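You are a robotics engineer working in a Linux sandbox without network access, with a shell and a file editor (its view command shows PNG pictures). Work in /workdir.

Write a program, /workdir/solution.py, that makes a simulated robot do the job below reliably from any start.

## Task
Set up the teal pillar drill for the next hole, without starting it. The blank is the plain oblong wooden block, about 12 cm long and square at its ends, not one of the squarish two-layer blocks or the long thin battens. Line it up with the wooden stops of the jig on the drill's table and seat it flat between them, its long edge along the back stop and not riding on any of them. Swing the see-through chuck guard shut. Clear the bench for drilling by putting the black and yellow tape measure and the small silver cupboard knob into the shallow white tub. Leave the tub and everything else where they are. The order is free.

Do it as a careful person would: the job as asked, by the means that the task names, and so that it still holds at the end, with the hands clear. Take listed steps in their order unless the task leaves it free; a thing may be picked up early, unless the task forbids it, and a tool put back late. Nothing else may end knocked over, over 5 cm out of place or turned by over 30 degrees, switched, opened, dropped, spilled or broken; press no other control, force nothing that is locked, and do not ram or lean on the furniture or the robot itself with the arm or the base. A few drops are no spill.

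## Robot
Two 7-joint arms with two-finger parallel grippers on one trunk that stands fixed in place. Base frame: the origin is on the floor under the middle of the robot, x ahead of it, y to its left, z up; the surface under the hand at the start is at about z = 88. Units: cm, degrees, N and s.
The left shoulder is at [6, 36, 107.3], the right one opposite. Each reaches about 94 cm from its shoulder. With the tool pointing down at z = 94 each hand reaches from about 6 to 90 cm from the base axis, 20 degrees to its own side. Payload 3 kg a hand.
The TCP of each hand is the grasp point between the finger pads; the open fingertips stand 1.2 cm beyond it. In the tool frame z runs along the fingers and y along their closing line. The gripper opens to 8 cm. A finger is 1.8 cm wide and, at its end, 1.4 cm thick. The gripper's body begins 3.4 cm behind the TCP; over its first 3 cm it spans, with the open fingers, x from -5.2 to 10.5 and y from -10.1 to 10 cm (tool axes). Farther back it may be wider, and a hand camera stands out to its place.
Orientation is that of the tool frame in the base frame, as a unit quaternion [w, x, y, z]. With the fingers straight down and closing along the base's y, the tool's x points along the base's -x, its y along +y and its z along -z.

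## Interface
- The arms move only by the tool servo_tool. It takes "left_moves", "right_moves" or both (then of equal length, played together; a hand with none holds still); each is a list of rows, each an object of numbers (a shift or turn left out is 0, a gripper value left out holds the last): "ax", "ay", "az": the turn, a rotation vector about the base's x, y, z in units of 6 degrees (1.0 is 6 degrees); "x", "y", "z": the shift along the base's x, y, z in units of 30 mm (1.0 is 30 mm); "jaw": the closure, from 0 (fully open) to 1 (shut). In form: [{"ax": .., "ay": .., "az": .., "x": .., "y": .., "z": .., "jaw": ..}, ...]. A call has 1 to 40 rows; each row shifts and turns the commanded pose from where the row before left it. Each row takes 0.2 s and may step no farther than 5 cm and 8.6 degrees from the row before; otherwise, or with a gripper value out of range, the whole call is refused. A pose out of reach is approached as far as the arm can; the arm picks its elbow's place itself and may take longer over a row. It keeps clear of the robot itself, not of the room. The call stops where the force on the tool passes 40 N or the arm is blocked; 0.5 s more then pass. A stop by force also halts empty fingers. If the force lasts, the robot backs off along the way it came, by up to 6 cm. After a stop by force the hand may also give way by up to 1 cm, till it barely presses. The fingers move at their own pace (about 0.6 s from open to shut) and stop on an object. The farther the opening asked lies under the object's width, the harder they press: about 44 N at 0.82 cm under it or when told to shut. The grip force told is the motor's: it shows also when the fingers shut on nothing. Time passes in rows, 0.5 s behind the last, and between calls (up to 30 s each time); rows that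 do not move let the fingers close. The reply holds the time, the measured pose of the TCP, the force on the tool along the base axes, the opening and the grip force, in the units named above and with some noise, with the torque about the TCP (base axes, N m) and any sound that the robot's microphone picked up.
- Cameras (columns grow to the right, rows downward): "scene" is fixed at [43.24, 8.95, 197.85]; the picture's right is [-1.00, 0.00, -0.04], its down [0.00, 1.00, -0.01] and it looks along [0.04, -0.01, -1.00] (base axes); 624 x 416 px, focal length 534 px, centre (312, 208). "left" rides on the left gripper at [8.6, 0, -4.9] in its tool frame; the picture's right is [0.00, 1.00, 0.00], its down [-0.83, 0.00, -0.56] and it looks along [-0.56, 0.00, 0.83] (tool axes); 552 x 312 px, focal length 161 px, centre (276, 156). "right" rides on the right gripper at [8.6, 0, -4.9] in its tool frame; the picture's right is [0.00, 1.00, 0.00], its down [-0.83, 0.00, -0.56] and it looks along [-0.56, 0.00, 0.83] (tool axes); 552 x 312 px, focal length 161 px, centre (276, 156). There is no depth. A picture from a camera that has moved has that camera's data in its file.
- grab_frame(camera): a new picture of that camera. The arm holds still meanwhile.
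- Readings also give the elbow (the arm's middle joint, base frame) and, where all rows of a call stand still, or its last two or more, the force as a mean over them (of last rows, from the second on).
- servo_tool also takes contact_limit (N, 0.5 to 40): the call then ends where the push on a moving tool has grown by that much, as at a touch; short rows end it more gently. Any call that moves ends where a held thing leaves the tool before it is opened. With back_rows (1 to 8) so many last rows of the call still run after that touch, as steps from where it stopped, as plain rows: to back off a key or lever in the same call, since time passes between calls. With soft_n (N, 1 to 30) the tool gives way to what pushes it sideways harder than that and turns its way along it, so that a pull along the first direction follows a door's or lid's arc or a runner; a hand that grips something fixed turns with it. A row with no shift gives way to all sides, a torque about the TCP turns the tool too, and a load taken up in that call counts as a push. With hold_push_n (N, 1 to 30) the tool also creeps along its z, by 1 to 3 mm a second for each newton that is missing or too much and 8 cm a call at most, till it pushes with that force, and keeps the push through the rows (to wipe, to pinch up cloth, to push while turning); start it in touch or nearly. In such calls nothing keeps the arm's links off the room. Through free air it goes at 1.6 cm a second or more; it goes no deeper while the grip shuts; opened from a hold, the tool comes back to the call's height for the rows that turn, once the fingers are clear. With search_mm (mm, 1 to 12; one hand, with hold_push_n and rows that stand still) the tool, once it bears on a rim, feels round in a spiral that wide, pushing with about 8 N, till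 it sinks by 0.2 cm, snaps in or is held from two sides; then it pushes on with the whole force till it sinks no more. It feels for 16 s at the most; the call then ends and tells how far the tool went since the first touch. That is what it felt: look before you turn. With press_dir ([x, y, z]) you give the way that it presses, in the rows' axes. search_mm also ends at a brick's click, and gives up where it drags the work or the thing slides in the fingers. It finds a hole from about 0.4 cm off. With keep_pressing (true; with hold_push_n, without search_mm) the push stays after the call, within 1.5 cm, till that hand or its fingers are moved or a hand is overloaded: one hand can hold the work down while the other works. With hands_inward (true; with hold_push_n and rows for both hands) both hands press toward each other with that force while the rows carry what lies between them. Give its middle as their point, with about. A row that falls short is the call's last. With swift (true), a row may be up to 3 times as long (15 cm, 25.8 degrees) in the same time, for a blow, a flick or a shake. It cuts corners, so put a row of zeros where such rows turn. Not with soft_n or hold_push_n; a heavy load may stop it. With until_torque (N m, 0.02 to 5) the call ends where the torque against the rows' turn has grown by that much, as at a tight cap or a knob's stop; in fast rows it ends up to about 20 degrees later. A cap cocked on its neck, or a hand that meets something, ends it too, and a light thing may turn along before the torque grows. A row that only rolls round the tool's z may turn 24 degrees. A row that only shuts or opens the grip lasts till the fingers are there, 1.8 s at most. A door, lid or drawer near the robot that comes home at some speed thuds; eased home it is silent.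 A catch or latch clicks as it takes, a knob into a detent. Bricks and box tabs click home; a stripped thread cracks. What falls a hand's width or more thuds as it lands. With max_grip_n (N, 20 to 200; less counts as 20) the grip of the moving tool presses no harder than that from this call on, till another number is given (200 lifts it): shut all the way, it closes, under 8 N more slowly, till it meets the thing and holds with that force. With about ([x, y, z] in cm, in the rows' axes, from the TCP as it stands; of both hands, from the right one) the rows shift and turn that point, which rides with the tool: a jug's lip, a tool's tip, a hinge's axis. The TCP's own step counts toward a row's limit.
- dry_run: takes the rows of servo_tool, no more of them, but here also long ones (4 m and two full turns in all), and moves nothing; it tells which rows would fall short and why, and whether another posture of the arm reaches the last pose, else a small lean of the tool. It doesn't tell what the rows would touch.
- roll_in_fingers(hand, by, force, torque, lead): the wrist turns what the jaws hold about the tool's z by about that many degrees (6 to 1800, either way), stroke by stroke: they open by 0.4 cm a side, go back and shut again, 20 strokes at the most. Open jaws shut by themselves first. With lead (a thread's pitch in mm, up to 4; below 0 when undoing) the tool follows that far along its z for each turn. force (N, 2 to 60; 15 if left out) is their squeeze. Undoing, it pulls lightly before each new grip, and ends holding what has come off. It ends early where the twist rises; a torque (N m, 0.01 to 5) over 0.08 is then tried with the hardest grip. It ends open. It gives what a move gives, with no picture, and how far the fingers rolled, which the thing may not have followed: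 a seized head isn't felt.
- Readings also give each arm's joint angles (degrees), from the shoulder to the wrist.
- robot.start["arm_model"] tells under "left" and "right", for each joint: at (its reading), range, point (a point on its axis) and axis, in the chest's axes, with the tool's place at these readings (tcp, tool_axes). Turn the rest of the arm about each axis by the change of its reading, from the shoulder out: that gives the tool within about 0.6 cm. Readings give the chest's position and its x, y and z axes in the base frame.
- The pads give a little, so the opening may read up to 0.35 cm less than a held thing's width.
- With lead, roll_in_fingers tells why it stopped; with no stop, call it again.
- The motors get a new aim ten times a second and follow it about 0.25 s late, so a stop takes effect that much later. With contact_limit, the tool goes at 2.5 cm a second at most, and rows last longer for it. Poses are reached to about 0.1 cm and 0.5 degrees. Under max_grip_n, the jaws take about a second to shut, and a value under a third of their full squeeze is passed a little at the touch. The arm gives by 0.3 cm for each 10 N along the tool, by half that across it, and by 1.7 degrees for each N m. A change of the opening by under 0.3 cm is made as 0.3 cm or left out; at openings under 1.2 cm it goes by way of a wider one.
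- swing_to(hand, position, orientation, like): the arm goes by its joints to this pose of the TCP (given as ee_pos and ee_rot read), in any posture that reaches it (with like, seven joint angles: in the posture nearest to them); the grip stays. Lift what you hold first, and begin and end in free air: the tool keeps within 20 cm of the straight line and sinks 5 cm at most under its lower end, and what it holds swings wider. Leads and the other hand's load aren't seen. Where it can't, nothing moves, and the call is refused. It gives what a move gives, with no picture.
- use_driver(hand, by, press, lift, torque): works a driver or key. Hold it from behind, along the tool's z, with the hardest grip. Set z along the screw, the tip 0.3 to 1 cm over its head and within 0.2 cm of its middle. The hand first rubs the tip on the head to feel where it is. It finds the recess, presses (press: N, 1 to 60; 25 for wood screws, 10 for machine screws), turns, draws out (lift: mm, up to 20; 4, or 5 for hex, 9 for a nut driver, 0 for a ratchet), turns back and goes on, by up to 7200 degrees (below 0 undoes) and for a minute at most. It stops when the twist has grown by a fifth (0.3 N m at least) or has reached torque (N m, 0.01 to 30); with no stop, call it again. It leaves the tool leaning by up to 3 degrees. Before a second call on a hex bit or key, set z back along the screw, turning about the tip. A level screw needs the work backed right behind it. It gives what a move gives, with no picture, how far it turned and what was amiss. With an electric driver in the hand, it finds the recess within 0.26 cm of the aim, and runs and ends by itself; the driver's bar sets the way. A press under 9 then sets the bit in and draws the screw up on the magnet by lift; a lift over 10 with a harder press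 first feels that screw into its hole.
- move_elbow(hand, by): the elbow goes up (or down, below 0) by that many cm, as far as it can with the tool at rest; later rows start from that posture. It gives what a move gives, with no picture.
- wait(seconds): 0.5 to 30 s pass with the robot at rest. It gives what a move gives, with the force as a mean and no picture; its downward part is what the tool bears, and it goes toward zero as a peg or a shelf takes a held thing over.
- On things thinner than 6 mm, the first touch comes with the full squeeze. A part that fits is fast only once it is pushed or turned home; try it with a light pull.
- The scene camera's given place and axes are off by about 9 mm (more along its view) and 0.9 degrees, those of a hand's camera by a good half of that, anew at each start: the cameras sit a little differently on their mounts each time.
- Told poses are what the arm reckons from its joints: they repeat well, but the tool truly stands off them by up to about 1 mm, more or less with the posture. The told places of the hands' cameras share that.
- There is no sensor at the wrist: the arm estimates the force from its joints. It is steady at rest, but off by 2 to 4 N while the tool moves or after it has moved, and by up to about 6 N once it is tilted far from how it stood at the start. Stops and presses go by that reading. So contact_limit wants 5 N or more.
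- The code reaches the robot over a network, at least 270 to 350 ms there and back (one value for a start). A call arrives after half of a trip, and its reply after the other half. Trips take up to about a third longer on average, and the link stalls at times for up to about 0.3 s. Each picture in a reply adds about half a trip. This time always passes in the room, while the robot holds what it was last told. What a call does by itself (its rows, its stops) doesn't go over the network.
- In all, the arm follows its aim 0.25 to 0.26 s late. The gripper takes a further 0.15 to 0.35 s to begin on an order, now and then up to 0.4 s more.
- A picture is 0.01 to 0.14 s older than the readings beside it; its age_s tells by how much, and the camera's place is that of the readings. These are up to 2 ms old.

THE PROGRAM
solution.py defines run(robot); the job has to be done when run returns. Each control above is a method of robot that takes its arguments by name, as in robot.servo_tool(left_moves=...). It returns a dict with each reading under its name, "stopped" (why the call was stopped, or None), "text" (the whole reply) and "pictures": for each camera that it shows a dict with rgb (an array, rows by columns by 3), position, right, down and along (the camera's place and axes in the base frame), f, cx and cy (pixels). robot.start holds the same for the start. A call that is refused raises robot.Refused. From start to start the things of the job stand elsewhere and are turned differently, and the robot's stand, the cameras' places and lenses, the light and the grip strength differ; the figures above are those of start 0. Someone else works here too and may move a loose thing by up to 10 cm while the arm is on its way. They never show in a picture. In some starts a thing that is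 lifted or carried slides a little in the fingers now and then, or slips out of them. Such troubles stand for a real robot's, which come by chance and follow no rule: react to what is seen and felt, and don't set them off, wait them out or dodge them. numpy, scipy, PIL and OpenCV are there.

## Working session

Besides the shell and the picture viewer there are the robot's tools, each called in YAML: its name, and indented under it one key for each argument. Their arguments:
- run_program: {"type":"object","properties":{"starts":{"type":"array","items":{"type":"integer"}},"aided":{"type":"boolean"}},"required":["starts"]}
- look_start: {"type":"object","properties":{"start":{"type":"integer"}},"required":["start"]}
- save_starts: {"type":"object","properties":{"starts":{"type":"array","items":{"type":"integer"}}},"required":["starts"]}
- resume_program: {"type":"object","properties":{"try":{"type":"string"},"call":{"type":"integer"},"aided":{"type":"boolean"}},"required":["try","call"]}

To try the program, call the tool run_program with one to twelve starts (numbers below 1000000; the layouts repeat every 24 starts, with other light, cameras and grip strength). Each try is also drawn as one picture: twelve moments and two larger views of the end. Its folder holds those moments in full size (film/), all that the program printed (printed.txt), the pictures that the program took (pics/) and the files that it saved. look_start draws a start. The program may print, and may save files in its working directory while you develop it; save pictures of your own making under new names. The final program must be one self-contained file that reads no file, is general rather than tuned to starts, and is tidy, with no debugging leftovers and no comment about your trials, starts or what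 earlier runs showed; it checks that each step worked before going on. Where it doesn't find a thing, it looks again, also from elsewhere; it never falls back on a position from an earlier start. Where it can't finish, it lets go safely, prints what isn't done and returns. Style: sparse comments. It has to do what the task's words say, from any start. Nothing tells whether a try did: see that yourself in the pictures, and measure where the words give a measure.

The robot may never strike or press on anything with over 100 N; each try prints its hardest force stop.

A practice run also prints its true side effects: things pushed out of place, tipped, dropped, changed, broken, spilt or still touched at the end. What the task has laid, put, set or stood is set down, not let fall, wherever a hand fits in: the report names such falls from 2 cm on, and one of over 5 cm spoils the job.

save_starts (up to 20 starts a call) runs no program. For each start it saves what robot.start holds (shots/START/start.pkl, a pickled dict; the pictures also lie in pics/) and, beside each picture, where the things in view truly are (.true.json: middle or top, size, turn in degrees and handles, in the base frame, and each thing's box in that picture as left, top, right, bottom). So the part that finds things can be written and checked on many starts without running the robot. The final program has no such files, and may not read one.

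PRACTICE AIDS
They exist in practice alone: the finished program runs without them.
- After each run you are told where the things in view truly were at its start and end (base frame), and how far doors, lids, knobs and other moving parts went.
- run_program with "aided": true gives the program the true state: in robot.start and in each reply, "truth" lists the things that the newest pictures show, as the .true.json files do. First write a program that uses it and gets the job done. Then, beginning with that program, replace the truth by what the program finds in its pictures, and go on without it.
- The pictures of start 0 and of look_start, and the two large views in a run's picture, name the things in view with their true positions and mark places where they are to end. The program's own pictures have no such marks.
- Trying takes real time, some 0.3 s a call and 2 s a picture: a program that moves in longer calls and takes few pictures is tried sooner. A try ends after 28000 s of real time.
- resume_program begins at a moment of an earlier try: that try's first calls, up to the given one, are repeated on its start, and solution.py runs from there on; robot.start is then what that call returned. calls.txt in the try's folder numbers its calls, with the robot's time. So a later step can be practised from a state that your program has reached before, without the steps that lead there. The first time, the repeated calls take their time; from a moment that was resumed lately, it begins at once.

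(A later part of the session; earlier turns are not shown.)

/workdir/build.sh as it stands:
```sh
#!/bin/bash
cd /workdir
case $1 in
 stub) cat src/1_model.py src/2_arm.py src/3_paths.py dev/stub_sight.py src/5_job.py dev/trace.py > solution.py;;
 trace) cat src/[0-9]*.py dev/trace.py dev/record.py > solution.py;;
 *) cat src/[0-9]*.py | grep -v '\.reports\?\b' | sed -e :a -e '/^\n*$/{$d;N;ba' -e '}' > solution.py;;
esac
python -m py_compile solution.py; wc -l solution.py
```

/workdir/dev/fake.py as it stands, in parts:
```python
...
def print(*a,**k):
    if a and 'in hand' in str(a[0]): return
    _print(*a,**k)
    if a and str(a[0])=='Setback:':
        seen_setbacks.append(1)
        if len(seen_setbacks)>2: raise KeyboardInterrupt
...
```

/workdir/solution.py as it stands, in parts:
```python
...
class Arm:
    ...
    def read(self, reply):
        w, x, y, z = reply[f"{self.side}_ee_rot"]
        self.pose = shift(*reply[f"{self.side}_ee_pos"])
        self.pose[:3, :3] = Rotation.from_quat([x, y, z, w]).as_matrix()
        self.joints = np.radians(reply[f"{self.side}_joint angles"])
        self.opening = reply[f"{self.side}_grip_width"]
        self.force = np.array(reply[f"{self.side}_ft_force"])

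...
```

```bash
cd /workdir && cat src/5_job.py
```

```text
# ---------------------------------------------------------------- moving

class Mover:
    """Moves the two arms through the scene."""

    def __init__(self, robot):
        self.robot = robot
        self.arms = [Arm(side, robot.start) for side in ("right", "left")]
        self.scene = Scene()
        self.clicked = False

    def command(self, control, **arguments):
        """Run a control and tell why it stopped early, if it did. A load that is gone is a setback."""
        reply = getattr(self.robot, control)(**arguments)
        self.clicked |= "click" in reply["text"]
        for arm in self.arms:
            arm.read(reply)
        for arm in self.arms:
            if arm.load and (arm.opening < arm.grip.least or "left the tool" in (reply["stopped"] or "")):
                thing, arm.load = arm.held(), None
                self.scene.things[thing.name] = replace(thing, pose=self.scene.settle(thing, levelled(thing)[None])[0])
                self.scene.lost.add(thing.name)
                raise Setback(f"the {thing.name} slipped out of the fingers")
        return reply["stopped"]

    def glide(self, arm, *targets, pace=1.5, **options):
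        rows, pose = [], arm.pose
        for target in targets:
            move, spin = difference(pose, target)
            count = int(max(norm(move) / pace, norm(spin) / 5)) + 1
            rows += [dict(zip(("x", "y", "z", "ax", "ay", "az"), (np.r_[move / 3, spin / 6] / count).tolist()))] * count
            pose = target
        for i in range(0, len(rows), 40):
            stopped = self.command("servo_tool", **{f"{arm.side}_moves": rows[i:i + 40]}, **options)
            if stopped:
                return stopped

    def reach(self, arm, target, **options):
        """Glide where nothing should be in the way; go back if something is."""
        origin = arm.pose
        stopped = self.glide(arm, target, contact_limit=14, **options)
        if stopped or norm(difference(arm.pose, target)[0]) > 0.6:
            self.glide(arm, origin)
            raise Setback(f"the {arm.side} hand did not get through: {stopped or 'out of reach'}")

    def feel(self, arm, target, pace, limit):
        """Glide till the tool touches. The force reading drifts, so an early stop counts only if it comes again."""
        for _ in range(5):
            before = arm.pose
            stopped = self.glide(arm, target, pace=pace, contact_limit=limit)
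            if not stopped or norm(difference(arm.pose, target)[0]) < 0.6 or norm(difference(arm.pose, before)[0]) < 0.15:
                return

    def jaws(self, arm, opening):
        self.command("servo_tool", **{f"{arm.side}_moves": [{"jaw": 1 - opening / 8}] * 3}, max_grip_n=200)

    def other(self, arm):
        return self.arms[arm is self.arms[0]]

    def solids(self, arm, without=(), planning=False):
        """The scene and the rest of the robot; when planning, with the other arm at its rest."""
        other = self.other(arm)
        centres, radii = other.spheres((other.rest if planning else other.joints)[None], COARSE_HAND)
        return [*self.scene.solids([*without, *([arm.load.name] if arm.load else [])]),
                *(prism(np.eye(4), *box) for box in TRUNK_BOXES),
                prism(shift(*other.shoulder[:2]), -15, 15, -15, 15, 0, 120, 15),
                *(prism(shift(*centre), -r, r, -r, r, -r, r, r) for centre, r in zip(centres[0], radii + 3))]

    def risk(self, arm, poses):
        """A load should travel level, low and away from the bench's edge."""
        if not arm.load:
            return np.zeros((len(poses), 1))
        load = inv(self.scene.drill) @ poses @ inv(arm.grip.pose)
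        x, _, z = load[:, :3, 3].T
        height, inside = z - BENCH - arm.load.size[2] / 2, x - BENCH_EDGE
        return np.c_[0.08 * height, 0.35 * np.maximum(3 + 0.9 * height - inside, 0), np.maximum(5 - inside, 0), 3.5 * load[:, :2, 2]]

    def travel(self, arm, goal):
        route = Route(arm, goal, self.solids(arm))
        ways = []
        for _ in range(4):
            way = route.search()
            if way:
                ways.append(route.improve(way, lambda poses: self.risk(arm, poses)) if arm.load or len(way) > 2 else (way, 0))
                if len(way) == 2 or ways[-1][1] < 120:
                    break
        if not ways:
            arm.doubt += 2
            raise Setback(f"no clear way for the {arm.side} arm")
        arm.parked = False
        for corner in min(ways, key=lambda way: way[1])[0][1:]:
            count = int(np.degrees(abs(corner - arm.joints) * [1, 1, 1, 1, 0.7, 0.7, 0.4]).max() / 35) + 1
            for step in np.linspace(arm.joints, corner, count + 1)[1:]:
                pose = arm.forward(step[None])[0][0]
                x, y, z, w = Rotation.from_matrix(pose[:3, :3]).as_quat().tolist()
                try:
                    stopped = self.command("swing_to", hand=arm.side, position=pose[:3, 3].tolist(),
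                                           orientation=[w, x, y, z], like=np.degrees(step).tolist())
                except self.robot.Refused:
                    way = arm.forward(np.linspace(arm.joints, step, 6)[1:])[0]
                    stopped = self.glide(arm, *way, contact_limit=20) or norm(difference(arm.pose, pose)[0]) > 1 and "out of reach"
                if stopped:
                    arm.doubt += 2
                    raise Setback(f"the {arm.side} arm did not get through: {stopped}")

    def choose_rests(self):
        """Postures folded up beside the shoulders, away from the bench and from each other."""
        postures = np.radians([[angle, -30, 0, 115, 0, 95, 0] for angle in (-75, -60, -45, -30, -15, 0, 20)])
        for arm in self.arms:
            gaps = clearance(*arm.spheres(postures, hand_spheres(8)), self.scene.solids())
            arm.rest = postures[np.minimum(gaps, 10).argmax()]

    def park(self, arm):
        if not arm.parked:
            self.travel(arm, arm.rest)
            arm.parked = True

    def begin(self, arm, option, opening=None):
        """Bring the arm to the first pose of a path."""
        self.park(self.other(arm))
        if opening is not None and abs(arm.opening - opening) > 0.3:
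            self.jaws(arm, opening)
        self.travel(arm, option.first)

    def first(self, arm, options, opening, without=(), **settings):
        """The best of the options that the arm can follow, or None."""
        return next(arm.feasible(options, self.solids(arm, without, planning=True), hand_spheres(opening), **settings), None)

    def begin_best(self, options, stages, opening, arms=None, **settings):
        """Choose an arm and an option, and begin it; stages gives an arm's solids. Both are None if nothing can be followed."""
        found = [(arm, next(arm.feasible(options, stages(arm), hand_spheres(opening), **settings), None)) for arm in arms or self.arms]
        arm, option = min((pair for pair in found if pair[1]), default=(None, None),
                          key=lambda pair: pair[1].cost + pair[0].doubt + 2 * pair[0].parked)
        if option:
            self.begin(arm, option, opening)
        return arm, option

    def from_here(self, arm, options, opening, without=()):
        """The best of the options that begin about where the hand is, or None."""
        gaps = [[norm(part) for part in difference(arm.pose, option.keys[0])] for option in options]
        options = [replace(option, cost=option.cost + move / 2 + spin / 5, keys=[arm.pose, *option.keys])
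                   for option, (move, spin) in zip(options, gaps) if move < 3 and spin < 25]
        return self.first(arm, options, opening, without, posed=True, margin=0.1)


# ---------------------------------------------------------------- the job

SEARCH_SPOTS = [(-23, -5, 95), (-10, -30, 95), (-15, -50, 95), (-3, 0, 105), (-20, 22, 95), (10, -25, 95)]


class Job(Mover):
    def __init__(self, robot):
        super().__init__(robot)
        self.sight = Sight(robot, self.scene, self.arms)
        self.surveyed = False

    def inspect(self, point, arms=None):
        """Look at a point from close by, if an arm can."""
        options = viewpoints(self.scene, point, self.scene.solids())
        arm, option = self.begin_best(options, lambda arm: self.solids(arm, planning=True), 8, arms, steps=1, margin=2.5)
        if option:
            self.sight.look(arm.side, "scene")
        return bool(option)

    def overview(self):
        for arm in self.arms:
            self.park(arm)
        self.sight.look("scene")

    def find_drill(self):
        """Look for the drill, drawing the hands back and tipping their cameras up between looks."""
        pictures = self.robot.start["pictures"]
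        for _ in range(4):
            if self.sight.find_drill(pictures):
                return True
            pictures = {}
            for arm in self.arms:
                self.glide(arm, shift(-5, -6 * arm.mirror, 2) @ arm.pose @ turn(y=-10), contact_limit=10)
        return False

    def survey(self):
        """Measure the drill with each hand's camera."""
        views = self.sight.views
        self.overview()
        views = self.sight.views + views
        for arm in self.arms:
            if self.inspect(apply(self.scene.drill, [(-10, -4, TABLE)])[0], [arm]):
                views.insert(0, self.sight.views[0])
        self.sight.recalibrate(views)
        self.surveyed = True

    def search(self, name):
        """Look for a lost thing: where it was last, then all over the bench."""
        spots = [None, *apply(self.scene.drill, SEARCH_SPOTS)]
        if name in self.scene.things:
            spots.insert(0, self.scene.things[name].middle + [0, 0, 3])
        for spot in spots:
            if name not in self.scene.lost:
                return
            self.overview() if spot is None else self.inspect(spot)
        if name in self.scene.lost:
            self.sight.convincing[name] *= 0.85
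            raise Setback(f"the {name} was not found", 3)

    def deliveries(self, thing, grip):
        if thing.name == "blank":
            return insertions(self.scene, grip) if grip.inserts else []
        return tub_paths(self.scene, thing, grip, hand_spheres(grip.parted))

    def plan(self, name):
        """An arm, its pick, and the place to set the thing down if it has to be taken anew."""
        thing, takes, gives, plans = self.scene.things[name], [], [], []
        for arm, grip in product(self.arms, grips(thing)):
            deliveries = self.deliveries(thing, grip)
            give = self.first(arm, deliveries, grip.parted, [name], origin=arm.rest, haul=0.3)
            options = picks(thing, grip, ways_out(self.scene, thing))
            if give and name == "blank":
                take = self.first(arm, nearest(options, give.keys[0]), grip.opening, [name], origin=give.first, haul=2.5)
            else:
                take = self.first(arm, options, grip.opening, [name], origin=arm.rest, haul=0.3)
            takes += [(take.cost + arm.doubt, arm, take)] if take else []
            gives += [(give.cost + arm.doubt, arm, grip, give)] if give else []
            if take and give and name != "blank":
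                give = self.first(arm, nearest(deliveries, take.keys[-1]), grip.parted, [name], origin=take.last, haul=2.5)
            if take and give:
                plans.append((take.cost + give.cost + arm.doubt, arm, take, None))
        takes, gives = (sorted(items, key=lambda item: item[0]) for items in (takes, gives))
        if takes and (name == "blank" or all(plan[0] > 25 for plan in plans)):
            plans += [plan for _, *give in gives[:2] for plan in islice(self.relays(thing, takes[:6], *give), 6)]
        return min(plans, key=lambda plan: plan[0])[1:] if plans else None

    def relays(self, thing, takes, second, grip, give):
        """Plans that set the thing down where the second arm can take it with the grip that delivers it."""
        options = [replace(option, cost=cost + option.cost, detail=place) for cost, place in free_places(self.scene, thing)
                   for option in picks(replace(thing, pose=place), grip) if option.cost == grip.cost]
        solids = self.solids(second, [thing.name], planning=True)
        retakes = second.feasible(nearest(options, give.keys[0]), solids, hand_spheres(grip.opening),
                                  origin=give.first, margin=1.0, haul=2.5)
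        for retake in islice(retakes, 24):
            plans = []
            for cost, arm, take in takes:
                options = put_downs(thing, take.detail, [(0, retake.detail)])
                put = self.first(arm, options, take.detail.parted, [thing.name], origin=take.last, haul=2.0)
                plans += [(cost + put.cost + retake.cost + give.cost + second.doubt, arm, take, retake.detail)] if put else []
            if plans:
                yield min(plans, key=lambda plan: plan[0])

    def pick(self, arm, name, option):
        grip = option.detail
        self.begin(arm, option, grip.opening)
        retreat = arm.pose
        try:
            for back, cameras in ((9, [arm.side, "scene"]), (4.5, [arm.side])):
                self.sight.look(*cameras)
                thing = self.scene.things[name]
                options = [] if name in self.scene.lost else picks(thing, grip, ways_out(self.scene, thing))
                options = [replace(option, keys=[option.keys[1] @ shift(z=-back), *option.keys[1:]]) for option in options]
                option = self.from_here(arm, options, grip.opening, [name])
                if not option:
                    raise Setback(f"the {name} is not where it was")
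                _, near, grasp, *way_out = option.keys
                self.glide(arm, near, contact_limit=14)
                self.reach(arm, grasp @ shift(z=4.5 - back))
            self.jaws(arm, 0)
            if not grip.least < arm.opening < grip.width + 0.6:
                self.jaws(arm, grip.opening)
                self.scene.lost.add(name)
                raise Setback(f"the {name} is not properly between the fingers")
        except Setback:
            self.glide(arm, retreat, contact_limit=14)
            raise
        arm.load, arm.grip = self.scene.things.pop(name), grip
        self.glide(arm, *way_out, pace=1.0)

    def release(self, arm, away, opening=None):
        self.scene.things[arm.load.name], arm.load = arm.held(), None
        self.jaws(arm, opening or arm.grip.parted)
        self.glide(arm, away, pace=1.0)
        self.sight.look(arm.side)

    def put(self, arm, paths):
        """Set the load down by one of the paths, which are made anew after each look."""
        for _ in range(4):
            option = self.first(arm, nearest(paths(), arm.pose), arm.grip.parted, haul=2.5)
            if not option:
                break
            self.begin(arm, option)
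            self.sight.look(arm.side, "scene")
            option = self.from_here(arm, paths(), arm.grip.parted)
            if option:
                _, above, down, away = option.keys
                self.glide(arm, above, shift(z=3) @ down, contact_limit=7, pace=1.0)
                self.feel(arm, shift(z=-0.4 if option.detail == 0 else 0) @ down, pace=0.25, limit=6)
                rise = arm.pose[2, 3] - down[2, 3]
                if rise < 3.6:
                    return self.release(arm, shift(z=max(rise, 0)) @ away)
                self.glide(arm, above)
        raise Setback(f"no way to set the {arm.load.name} down")

    def insert(self, arm):
        """Seat the held blank in the jig, steering by the hand's camera."""
        option = self.first(arm, insertions(self.scene, arm.grip), arm.grip.parted, haul=2.0)
        if not option:
            raise Setback("no way into the jig with this grip")
        way = option.detail

        def tool(blank):
            return self.scene.drill @ blank @ arm.grip.pose

        def beside():
            return tool(way.exit()) @ inv(tool(way.end())) @ arm.pose

        def measure(*ahead):
            arm.grip = replace(arm.grip, pose=self.sight.blank_in_hand(arm))
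            path = Option(0, [arm.pose, *map(tool, ahead)])
            if ahead and not self.first(arm, [path], arm.grip.parted, posed=True, margin=0.05):
                raise Setback("the blank has shifted too far in the fingers")
            return inv(self.scene.drill) @ arm.pose @ inv(arm.grip.pose)

        self.begin(arm, option)
        way_out, stations = [], [way.lookout(), way.hover(), way.end()]
        try:
            for i in range(2):
                way_out.insert(0, arm.pose)
                measure(*stations[i:])
                self.reach(arm, tool(stations[i]))
            way_out.insert(0, arm.pose)
            for x, y in ((0, 0), (0, 0), (0, 0.25), (0.25, 0), (-0.25, 0), (0, -0.25)):
                measure(way.end())
                self.glide(arm, tool(shift(x, y, -0.25) @ way.hover()), pace=0.3, contact_limit=10)
                self.feel(arm, tool(shift(x, y, -0.1) @ way.end()), pace=0.2, limit=7)
                if apply(inv(way.end()) @ measure(), [(-6, 0, 0), (6, 0, 0)])[:, 2].max() < 0.55:
                    if not way.askew:
                        self.glide(arm, shift(*self.scene.drill[:3, 0] * 0.3) @ arm.pose, pace=0.1, contact_limit=6)
                    self.release(arm, beside(), 8 if way.askew else None)
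                    self.glide(arm, way_out[-1], contact_limit=14)
                    return
                self.glide(arm, shift(z=way_out[0][2, 3] - arm.pose[2, 3]) @ arm.pose, pace=0.5)
            raise Setback("the blank does not go into the jig")
        except Setback:
            if not arm.load:
                self.jaws(arm, arm.grip.parted)
                way_out = [beside()]
            self.glide(arm, *way_out, contact_limit=14)
            raise

    def nudge(self):
        """Push a blank that rides on the stops towards its seat; tells whether there was a way to."""
        def stages(arm):
            return [self.solids(arm, planning=True)] * 3 + [self.solids(arm, ["blank"], planning=True)] * 2

        arm, option = self.begin_best(nudges(self.scene), stages, 0, steps=2)
        if option:
            away, before, after = option.keys
            self.reach(arm, before, pace=1.0)
            self.feel(arm, shift(*0.75 * option.detail) @ after, pace=0.15, limit=7)
            self.scene.lost.add("blank")
            self.glide(arm, before, away)
            self.search("blank")
        return bool(option)

    def move(self, name, arm, take, place):
        self.pick(arm, name, take)
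        if place is not None:
            self.put(arm, lambda: put_downs(arm.load, arm.grip, [(0, place)]))
        elif name == "blank":
            self.insert(arm)
        else:
            self.put(arm, lambda: self.deliveries(arm.load, arm.grip))

    def swing_guard(self):
        def stages(arm):
            solids = self.solids(arm, ["guard"], planning=True)
            return [solids + [prism(guard_frame(self.scene.drill, angle), *box) for box in GUARD_BOXES] for angle in angles]

        for end in [0] + [angle for angle in (25, 45, 60) if angle < self.scene.guard - 12]:
            options, angles = guard_pushes(self.scene, end)
            arm, option = self.begin_best(options, stages, 0, steps=1)
            if option:
                break
        else:
            raise Setback("the guard is out of reach")
        *arc, last, _ = option.keys
        self.clicked = False
        self.glide(arm, *arc, shift(*self.scene.drill[:3, 0] * -0.7) @ last, contact_limit=12, pace=0.8)
        if end == 0 and norm(difference(arm.pose, last)[0]) < 2.5:
            self.press_home(arm)
        if norm(difference(arm.pose, last)[0]) < 2.5:
            self.scene.guard = end
        self.glide(arm, arm.pose @ shift(z=-5))
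        self.sight.look(arm.side, "scene")

    def press_home(self, arm):
        """Ease the guard on, a little harder after each stop, till its catch clicks."""
        limit = 12
        for _ in range(10):
            if self.clicked or limit > 32:
                return
            if self.glide(arm, shift(*self.scene.drill[:3, 0] * 0.3) @ arm.pose, contact_limit=limit, pace=0.08):
                limit += 10

    def undone(self):
        steps = {"blank": self.scene.seated(), "guard": self.scene.guard < 4,
                 "knob": self.scene.in_tub("knob"), "tape": self.scene.in_tub("tape")}
        return [name for name, done in steps.items() if not done]

    def attempt(self, step):
        if step == "guard":
            return self.swing_guard()
        for name in [step] + ["tub"] * (step != "blank"):
            self.search(name)
        for _ in range(5):
            if step != "blank" or self.scene.seated() or not self.nudge():
                break
        if step in self.undone():
            plan = self.plan(step)
            if not plan:
                raise Setback(f"no way was found to move the {step}", 3)
            self.move(step, *plan)

    def free_hands(self):
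        for arm in self.arms:
            if arm.load:
                self.put(arm, lambda: put_downs(arm.load, arm.grip, free_places(self.scene, arm.held())[:60]))

    def let_go(self):
        """Lower whatever is still held till it touches, open the hand and draw both arms back."""
        for arm in self.arms:
            if arm.load:
                self.feel(arm, shift(z=BENCH - arm.held().middle[2]) @ arm.pose, pace=0.5, limit=7)
                self.release(arm, arm.pose @ shift(z=-6))
        self.overview()

    def carefully(self, action, *arguments):
        """Run an action; after a setback, look around. Gives the effort that it used up."""
        try:
            action(*arguments)
            return 1
        except (Setback, self.robot.Refused) as setback:
            print("Setback:", setback.args[0])
            self.sight.look(*[arm.side for arm in self.arms if not arm.parked], "scene")
            return getattr(setback, "effort", 1)

    def work(self):
        if not self.find_drill():
            return print("Not done: the whole job, as the drill was not found")
        self.choose_rests()
        for _ in range(3):
            if not self.surveyed:
                self.carefully(self.survey)
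        for name in SIZES:
            self.carefully(self.search, name)
        efforts = dict.fromkeys(("blank", "guard", "knob", "tape"), 0)
        for _ in range(3):
            while steps := [step for step in self.undone() if efforts[step] < 12]:
                step = min((step for step in steps if step != "guard" or "blank" not in steps), key=lambda step: efforts[step] // 4)
                if any(arm.load for arm in self.arms):
                    efforts[step] += self.carefully(self.free_hands) / 2
                else:
                    efforts[step] += self.carefully(self.attempt, step)
            self.carefully(self.let_go)
            if not self.undone() and all(arm.parked for arm in self.arms):
                break
        print("Not done: " + ", ".join(self.undone()) if self.undone() else "The drill is set up.")


def run(robot):
    Job(robot).work()
```

```bash
cd /workdir && ./build.sh && (python -m pyflakes solution.py 2>&1 | head; awk 'length>130 {print FILENAME": "FNR": "length}' src/*.py | wc -l; awk 'length>130 {print FILENAME":"FNR": "$0}' src/*.py); python - <<'E'
import ast,re,collections
src=open('/workdir/solution.py').read()
t=ast.parse(src)
names=collections.Counter(re.findall(r'[A-Za-z_]\w*',src))
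print([n for n,c in names.items() if c==1 and any(isinstance(x,(ast.FunctionDef,ast.ClassDef)) and x.name==n or isinstance(x,ast.Name) and x.id==n and isinstance(x.ctx,ast.Store) or isinstance(x,ast.Attribute) and x.attr==n and isinstance(x.ctx,ast.Store) or isinstance(x,ast.alias) and x.name==n for x in ast.walk(t))])
stores={x.attr for x in ast.walk(t) if isinstance(x,ast.Attribute) and isinstance(x.ctx,ast.Store)}
loads={x.attr for x in ast.walk(t) if isinstance(x,ast.Attribute) and isinstance(x.ctx,ast.Load)}
print('attrs never read',stores-loads)
for f in ast.walk(t):
    if isinstance(f,ast.FunctionDef):
        st={x.id for x in ast.walk(f) if isinstance(x,ast.Name) and isinstance(x.ctx,ast.Store)}|{a.arg for a in f.args.args}
        ld={x.id for x in ast.walk(f) if isinstance(x,ast.Name) and isinstance(x.ctx,ast.Load)}
        if st-ld-{'_','self'}: print(f.name,st-ld-{'_','self'})
E
```

```text
1805 solution.py
python3.13: No module named pyflakes
28
src/1_model.py:223:         solids = self.fixtures() + [solid for name, thing in self.things.items() if name not in without for solid in thing.solids()]
src/3_paths.py:51:     return [(cost, steps) for cost, steps in ways if not cost or clearance(apply(steps @ thing.pose, body[:, :3]), body[:, 3], solids).min() > 0.5]
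src/3_paths.py:108:         places = [(rank * 0.6, shift(*tub.middle[:2], TUB_FLOOR + thing.size[2] / 2) @ turn(z=yaw + side) @ shift(y=out) @ turn(z=-side))
src/3_paths.py:119:                 options.append(Option(cost + 3 * drop + 25 * (drop > 1.6), put_path(shift(z=drop) @ pose @ grip.pose, 8.5 - drop), drop))
src/3_paths.py:138:         place = shift(-0.2 - 6 * np.sin(np.radians(self.askew)), -0.2 * self.side) @ turn(z=self.side * self.askew) if self.askew else np.eye(4)
src/3_paths.py:161:         keys = [scene.drill @ pose @ grip.pose for pose in (way.entry(), way.lookout(), way.hover(), way.end(), way.exit(), way.entry())]
src/3_paths.py:196:                 before, after = (scene.drill @ shift(*(point - gap * inward)[:2], height) @ tool for point, gap in ((start, 1.2), (end, 0.5)))
src/4_sight.py:8:     poses[..., :3, :3] = Rotation.from_rotvec(rows[..., 3:].reshape(-1, 3), degrees=True).as_matrix().reshape(*rows.shape[:-1], 3, 3)
src/4_sight.py:114:                 np.minimum(depths, (along - np.sqrt(np.maximum(inside, 0))) / lengths, out=depths, where=(inside > 0) & (along > 0))
src/4_sight.py:158:                 visible &= (probes[:, 3:] @ relative[:, :3, :3].transpose(0, 2, 1) * points).sum(axis=-1) < -0.35 * norm(points, axis=-1)
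src/4_sight.py:176:         direction = (np.round(np.arctan2(normals[..., 1], normals[..., 0]) * (8 / np.pi)).astype(np.int32) + 8 * (shape.tone < 0)) % 16
src/4_sight.py:215:         profile = np.stack([map_coordinates(self.rgb[..., k], [spots[..., 1], spots[..., 0]], order=1, mode="nearest") for k in range(3)], axis=-1).mean(axis=2)
src/4_sight.py:221:         return stations[best[1]] + 0.125 * (before - after)[best] / np.minimum((before + after - 2 * here)[best], -1e-6), merit[best] > 0
src/4_sight.py:231:     return [(radius * np.cos(angle), radius * np.sin(angle), z) for radius, z in rings for angle in np.arange(count) * 2 * np.pi / count]
src/4_sight.py:241:              *(Part(cuboid(*box, 0, top), 0.03, -1, True, lambda u, v, z: z > 1 and abs(u) < x + 0.1 and abs(v) < y + 0.1) for box in stops),
src/4_sight.py:245:     probes = {"teal": [(-13, v, bench + 3) for v in (-8, -3, 3, 8)] + [(u, v, bench + 2.5) for u in (-9, -2, 5) for v in (-11.8, 11.8)],
src/4_sight.py:246:               "wood": [(u, v, top) for u in (-3, 3) for v in (-6, -2, 2, 6)] + [(u, v, top) for u in (-1.5, 0, 1.5) for v in (-6.8, 6.8)],
src/4_sight.py:272:         body = [point for point in lathe([(3.45, -1.48), (3.45, 1.48)], 14) if point[1] > -0.1] + cuboid(-3.4, 3.4, -3.25, 0, -1.45, 1.45)
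src/4_sight.py:281:         head, foot, spots = (apply(stance, points) for points in (head, lathe([(0.9, 1.2), (0.9, 1.35)], 8), lathe([(1.2, -0.6)], 6)))
src/4_sight.py:380:                     depths.append(view.sphere_depths(apply(thing.pose, lathe([(7.4, 2.2), (7.3, 1.0), (7.2, -0.6)], 36)), [0.8] * 108))
src/4_sight.py:391:         view.fixed = np.minimum(body, cv2.dilate(view.box_depths(drill, [BENCH_BOX, *DRILL_BOXES.values(), *stop_boxes()]), np.ones((3, 3))))
src/4_sight.py:422:         before = slopes @ (covariance + np.diag(own * np.resize([0.1] * 3 + [0.15] * 3, 21)) ** 2) @ slopes.T + 0.05 ** 2 * np.eye(6)
src/4_sight.py:467:             return merit - inertia * norm(apply(poses, thing.corners()) - apply(thing.pose, thing.corners()), axis=-1).mean(axis=1)
src/4_sight.py:554:         agreement, weight, _ = evidence(self.shapes["guard"], views, np.array([guard_frame(self.scene.drill, angle) for angle in angles]), 0.16)
src/5_job.py:76:         return np.c_[0.08 * height, 0.35 * np.maximum(3 + 0.9 * height - inside, 0), np.maximum(5 - inside, 0), 3.5 * load[:, :2, 2]]
src/5_job.py:101:                     stopped = self.glide(arm, *way, contact_limit=20) or norm(difference(arm.pose, pose)[0]) > 1 and "out of reach"
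src/5_job.py:131:         found = [(arm, next(arm.feasible(options, stages(arm), hand_spheres(opening), **settings), None)) for arm in arms or self.arms]
src/5_job.py:456:                 step = min((step for step in steps if step != "guard" or "blank" not in steps), key=lambda step: efforts[step] // 4)
['TUB_RIM', 'run']
attrs never read {'force'}
```

```bash
cd /workdir && ls runs | tail -20; ls runs/022_start57; cat dev/replay.py | head -80; grep -n "force" dev/trace.py dev/record.py | head
```

```text
021_start54
021_start55
021_start56
021_start57
021_start58
021_start59
021_start61
021_start62
022_start48
022_start49
022_start57
022_start62
022_start64
022_start66
022_start67
022_start68
022_start69
022_start70
022_start74
022_start90
calls.txt
film
film.png
looks.json
pics
printed.txt
solution.py
trace.txt
"""replay logged looks through Sight: python dev/replay.py [-v] run..."""
exec(open('/workdir/dev/vlib.py').read())
verbose='-v' in sys.argv
dump=[int(a[2:]) for a in sys.argv if a.startswith('-d')]; shots=[]
def overlay(S,sc,cams):
    for c in cams:
        v=S.view(c); S.calibrate(v); z=2.4 if c!='scene' else 2.1
        im=draw(v,S.shapes['drill'],sc.drill@shift(z=TABLE),sc=z,col=(0,255,0)); S.shade([v],['guard']); draw(v,S.shapes['guard'],guard_frame(sc.drill,sc.guard),im,z)
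        for th in [*sc.things.values(),*[a.held() for a in S.arms if a.load]]: S.shade([v],[th.name]); draw(v,thing_shape(th.name,th.size),th.pose,im,z,col=(255,0,0))
        shots.append(im)
    mont(shots,1 if len(shots)<3 else 2,1 if len(shots)<3 else .75,f'view/{run.split("start")[1]}.png')
class Feed:
    def grab_frame(s,camera): return {'pictures':{camera:load_pic(s.L['files'][camera])}}
for run in [a for a in sys.argv[1:] if a[0]!='-']:
    i=int(run.split('start')[1]); S,sc,arms=make(start_of(i%24)); S.robot=F=Feed(); looks=load_run(run); D=None; close=[]; nbad=0; he=[]; t0=time.time()
    print('=====',run)
    for k,L in enumerate(looks):
        before={a.side:(a.load,a.grip,a.pose) for a in arms}; set_arms(arms,L); F.L=L; T=L['T']; t=time.time()
        if dump and k>max(dump): break
        if 'drill jig' in T: D=true_drill(T)
        for a in arms:
            load,grip,pose=before[a.side]
            if a.load: sc.things.pop(a.load.name,None)
            elif load and load.name not in [b.load.name for b in arms if b.load]:
                n=[m for m in NAMES if NAMES[m]==load.name][0]; tt=next(K['T'][n] for K in looks[k:] if n in K['T'])
                sc.things[load.name]=Thing(load.name,shift(*(np.array(tt['centre'])+[.2,-.2,0]))@turn(z=tt['yaw']+2),load.size)
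        if L['kind']=='begin':
            ok=S.find_drill({c:load_pic(f) for c,f in L['files'].items()}); print('drill',ok,round(S.report),derr(sc,D),[round(float(v.report[0]),2) for v in S.views]); fv=S.views; continue
        if L['kind']=='hand':
            arm=[a for a in arms if a.load][0]; g=S.blank_in_hand(arm); arm.grip.pose=g; k in dump and overlay(S,sc,[arm.side]); P=arm.pose@inv(g); tt=T['fixing block']
            e=(inv(sc.drill)@P)[:3,3]-(inv(D)@shift(*tt['centre']))[:3,3]
            he.append([*e,(heading(P)-tt['yaw']+90)%180-90,np.degrees(np.arccos(P[2,2]))-tt['tilt'],1-S.reports['hand'][0]])
            if verbose or norm(e)>.25: print(k,'hand share %.2f'%S.reports['hand'][0],'step',S.reports['hand'][1],'err',e,'yaw %.1f'%((heading(P)-tt['yaw']+90)%180-90),'tilt %.1f/%d'%(np.degrees(np.arccos(P[2,2])),tt['tilt']),'drill',derr(sc,D),f'{time.time()-t:.1f}s')
            continue
        cams=list(L['files'])
        if k in (2,3):
            close.append(S.view(cams[0]))
            if k==3: S.recalibrate(close+[S.view('scene')]+fv); print('recal',derr(sc,D),[(round(float(v.report[0]),2),round(v.report[1])) for v in S.views]); s3=S.state.copy()
        S.look(*cams); seen=[m for m in S.reports if S.reports[m][1]]; k in dump and overlay(S,sc,cams); line=''; bad=False
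        for n,m in NAMES.items():
            if m in [a.load.name for a in arms if a.load]: continue
            if m not in sc.things or m in sc.lost: line+=f' | {m} LOST'; bad=True; continue
            if n not in T or m not in seen: continue
            P=sc.things[m].pose; e=norm(P[:3,3]-T[n]['centre']); dy=(heading(P)-T[n]['yaw']+90)%180-90 if m in('blank','tape') else 0
            near,best=S.reports[m]; line+=f" | {m} a{best.agreement:.2f} w{best.weight:.1f} e{e:.1f}"+(f" y{dy:.0f}" if dy else '')+('*' if best is not near else '')
            if (e>.7 and k>2) or e>2 or abs(dy)>7 or abs(P[2,2])<.995: bad=True; line+=f' BAD {sc.things[m].size} {(inv(sc.drill)@P)[:3,3]} {P[2,2]:.3f}'
            if m=='blank' and sc.seated()!=(abs(T[n]['centre'][2]-104.2)<.15): bad=True; line+=' SEAT?'
        if 'chuck guard' in T and abs(T['chuck guard']['now']-sc.guard)>6: bad=True; line+=f" GUARD {sc.guard} true {T['chuck guard']['now']} {np.round(S.reports['guard'],2)}"
        nbad+=bad
        if bad and nbad<7 or verbose: print(k,''.join(c[0] for c in cams),line,f'{time.time()-t:.1f}s')
    if dump: print(S.state)
    print('bad',nbad,'hand max err',np.max(np.abs(he),0) if he else 0,'state change',(S.state-s3)[:12],'drill',derr(sc,D),f'{time.time()-t0:.0f}s')
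dev/trace.py:16:            print(f"  {self.robot.n:3d} {control[:5]} {arm.side[0]} {(inv(self.scene.drill) @ arm.pose)[:3, 3].round(2)} w {arm.opening:.2f}/{self.robot.last[arm.side + '_grip_force']:.0f} F {arm.force.round(0)} {extra} {r or ''} {heard or ''}")
```

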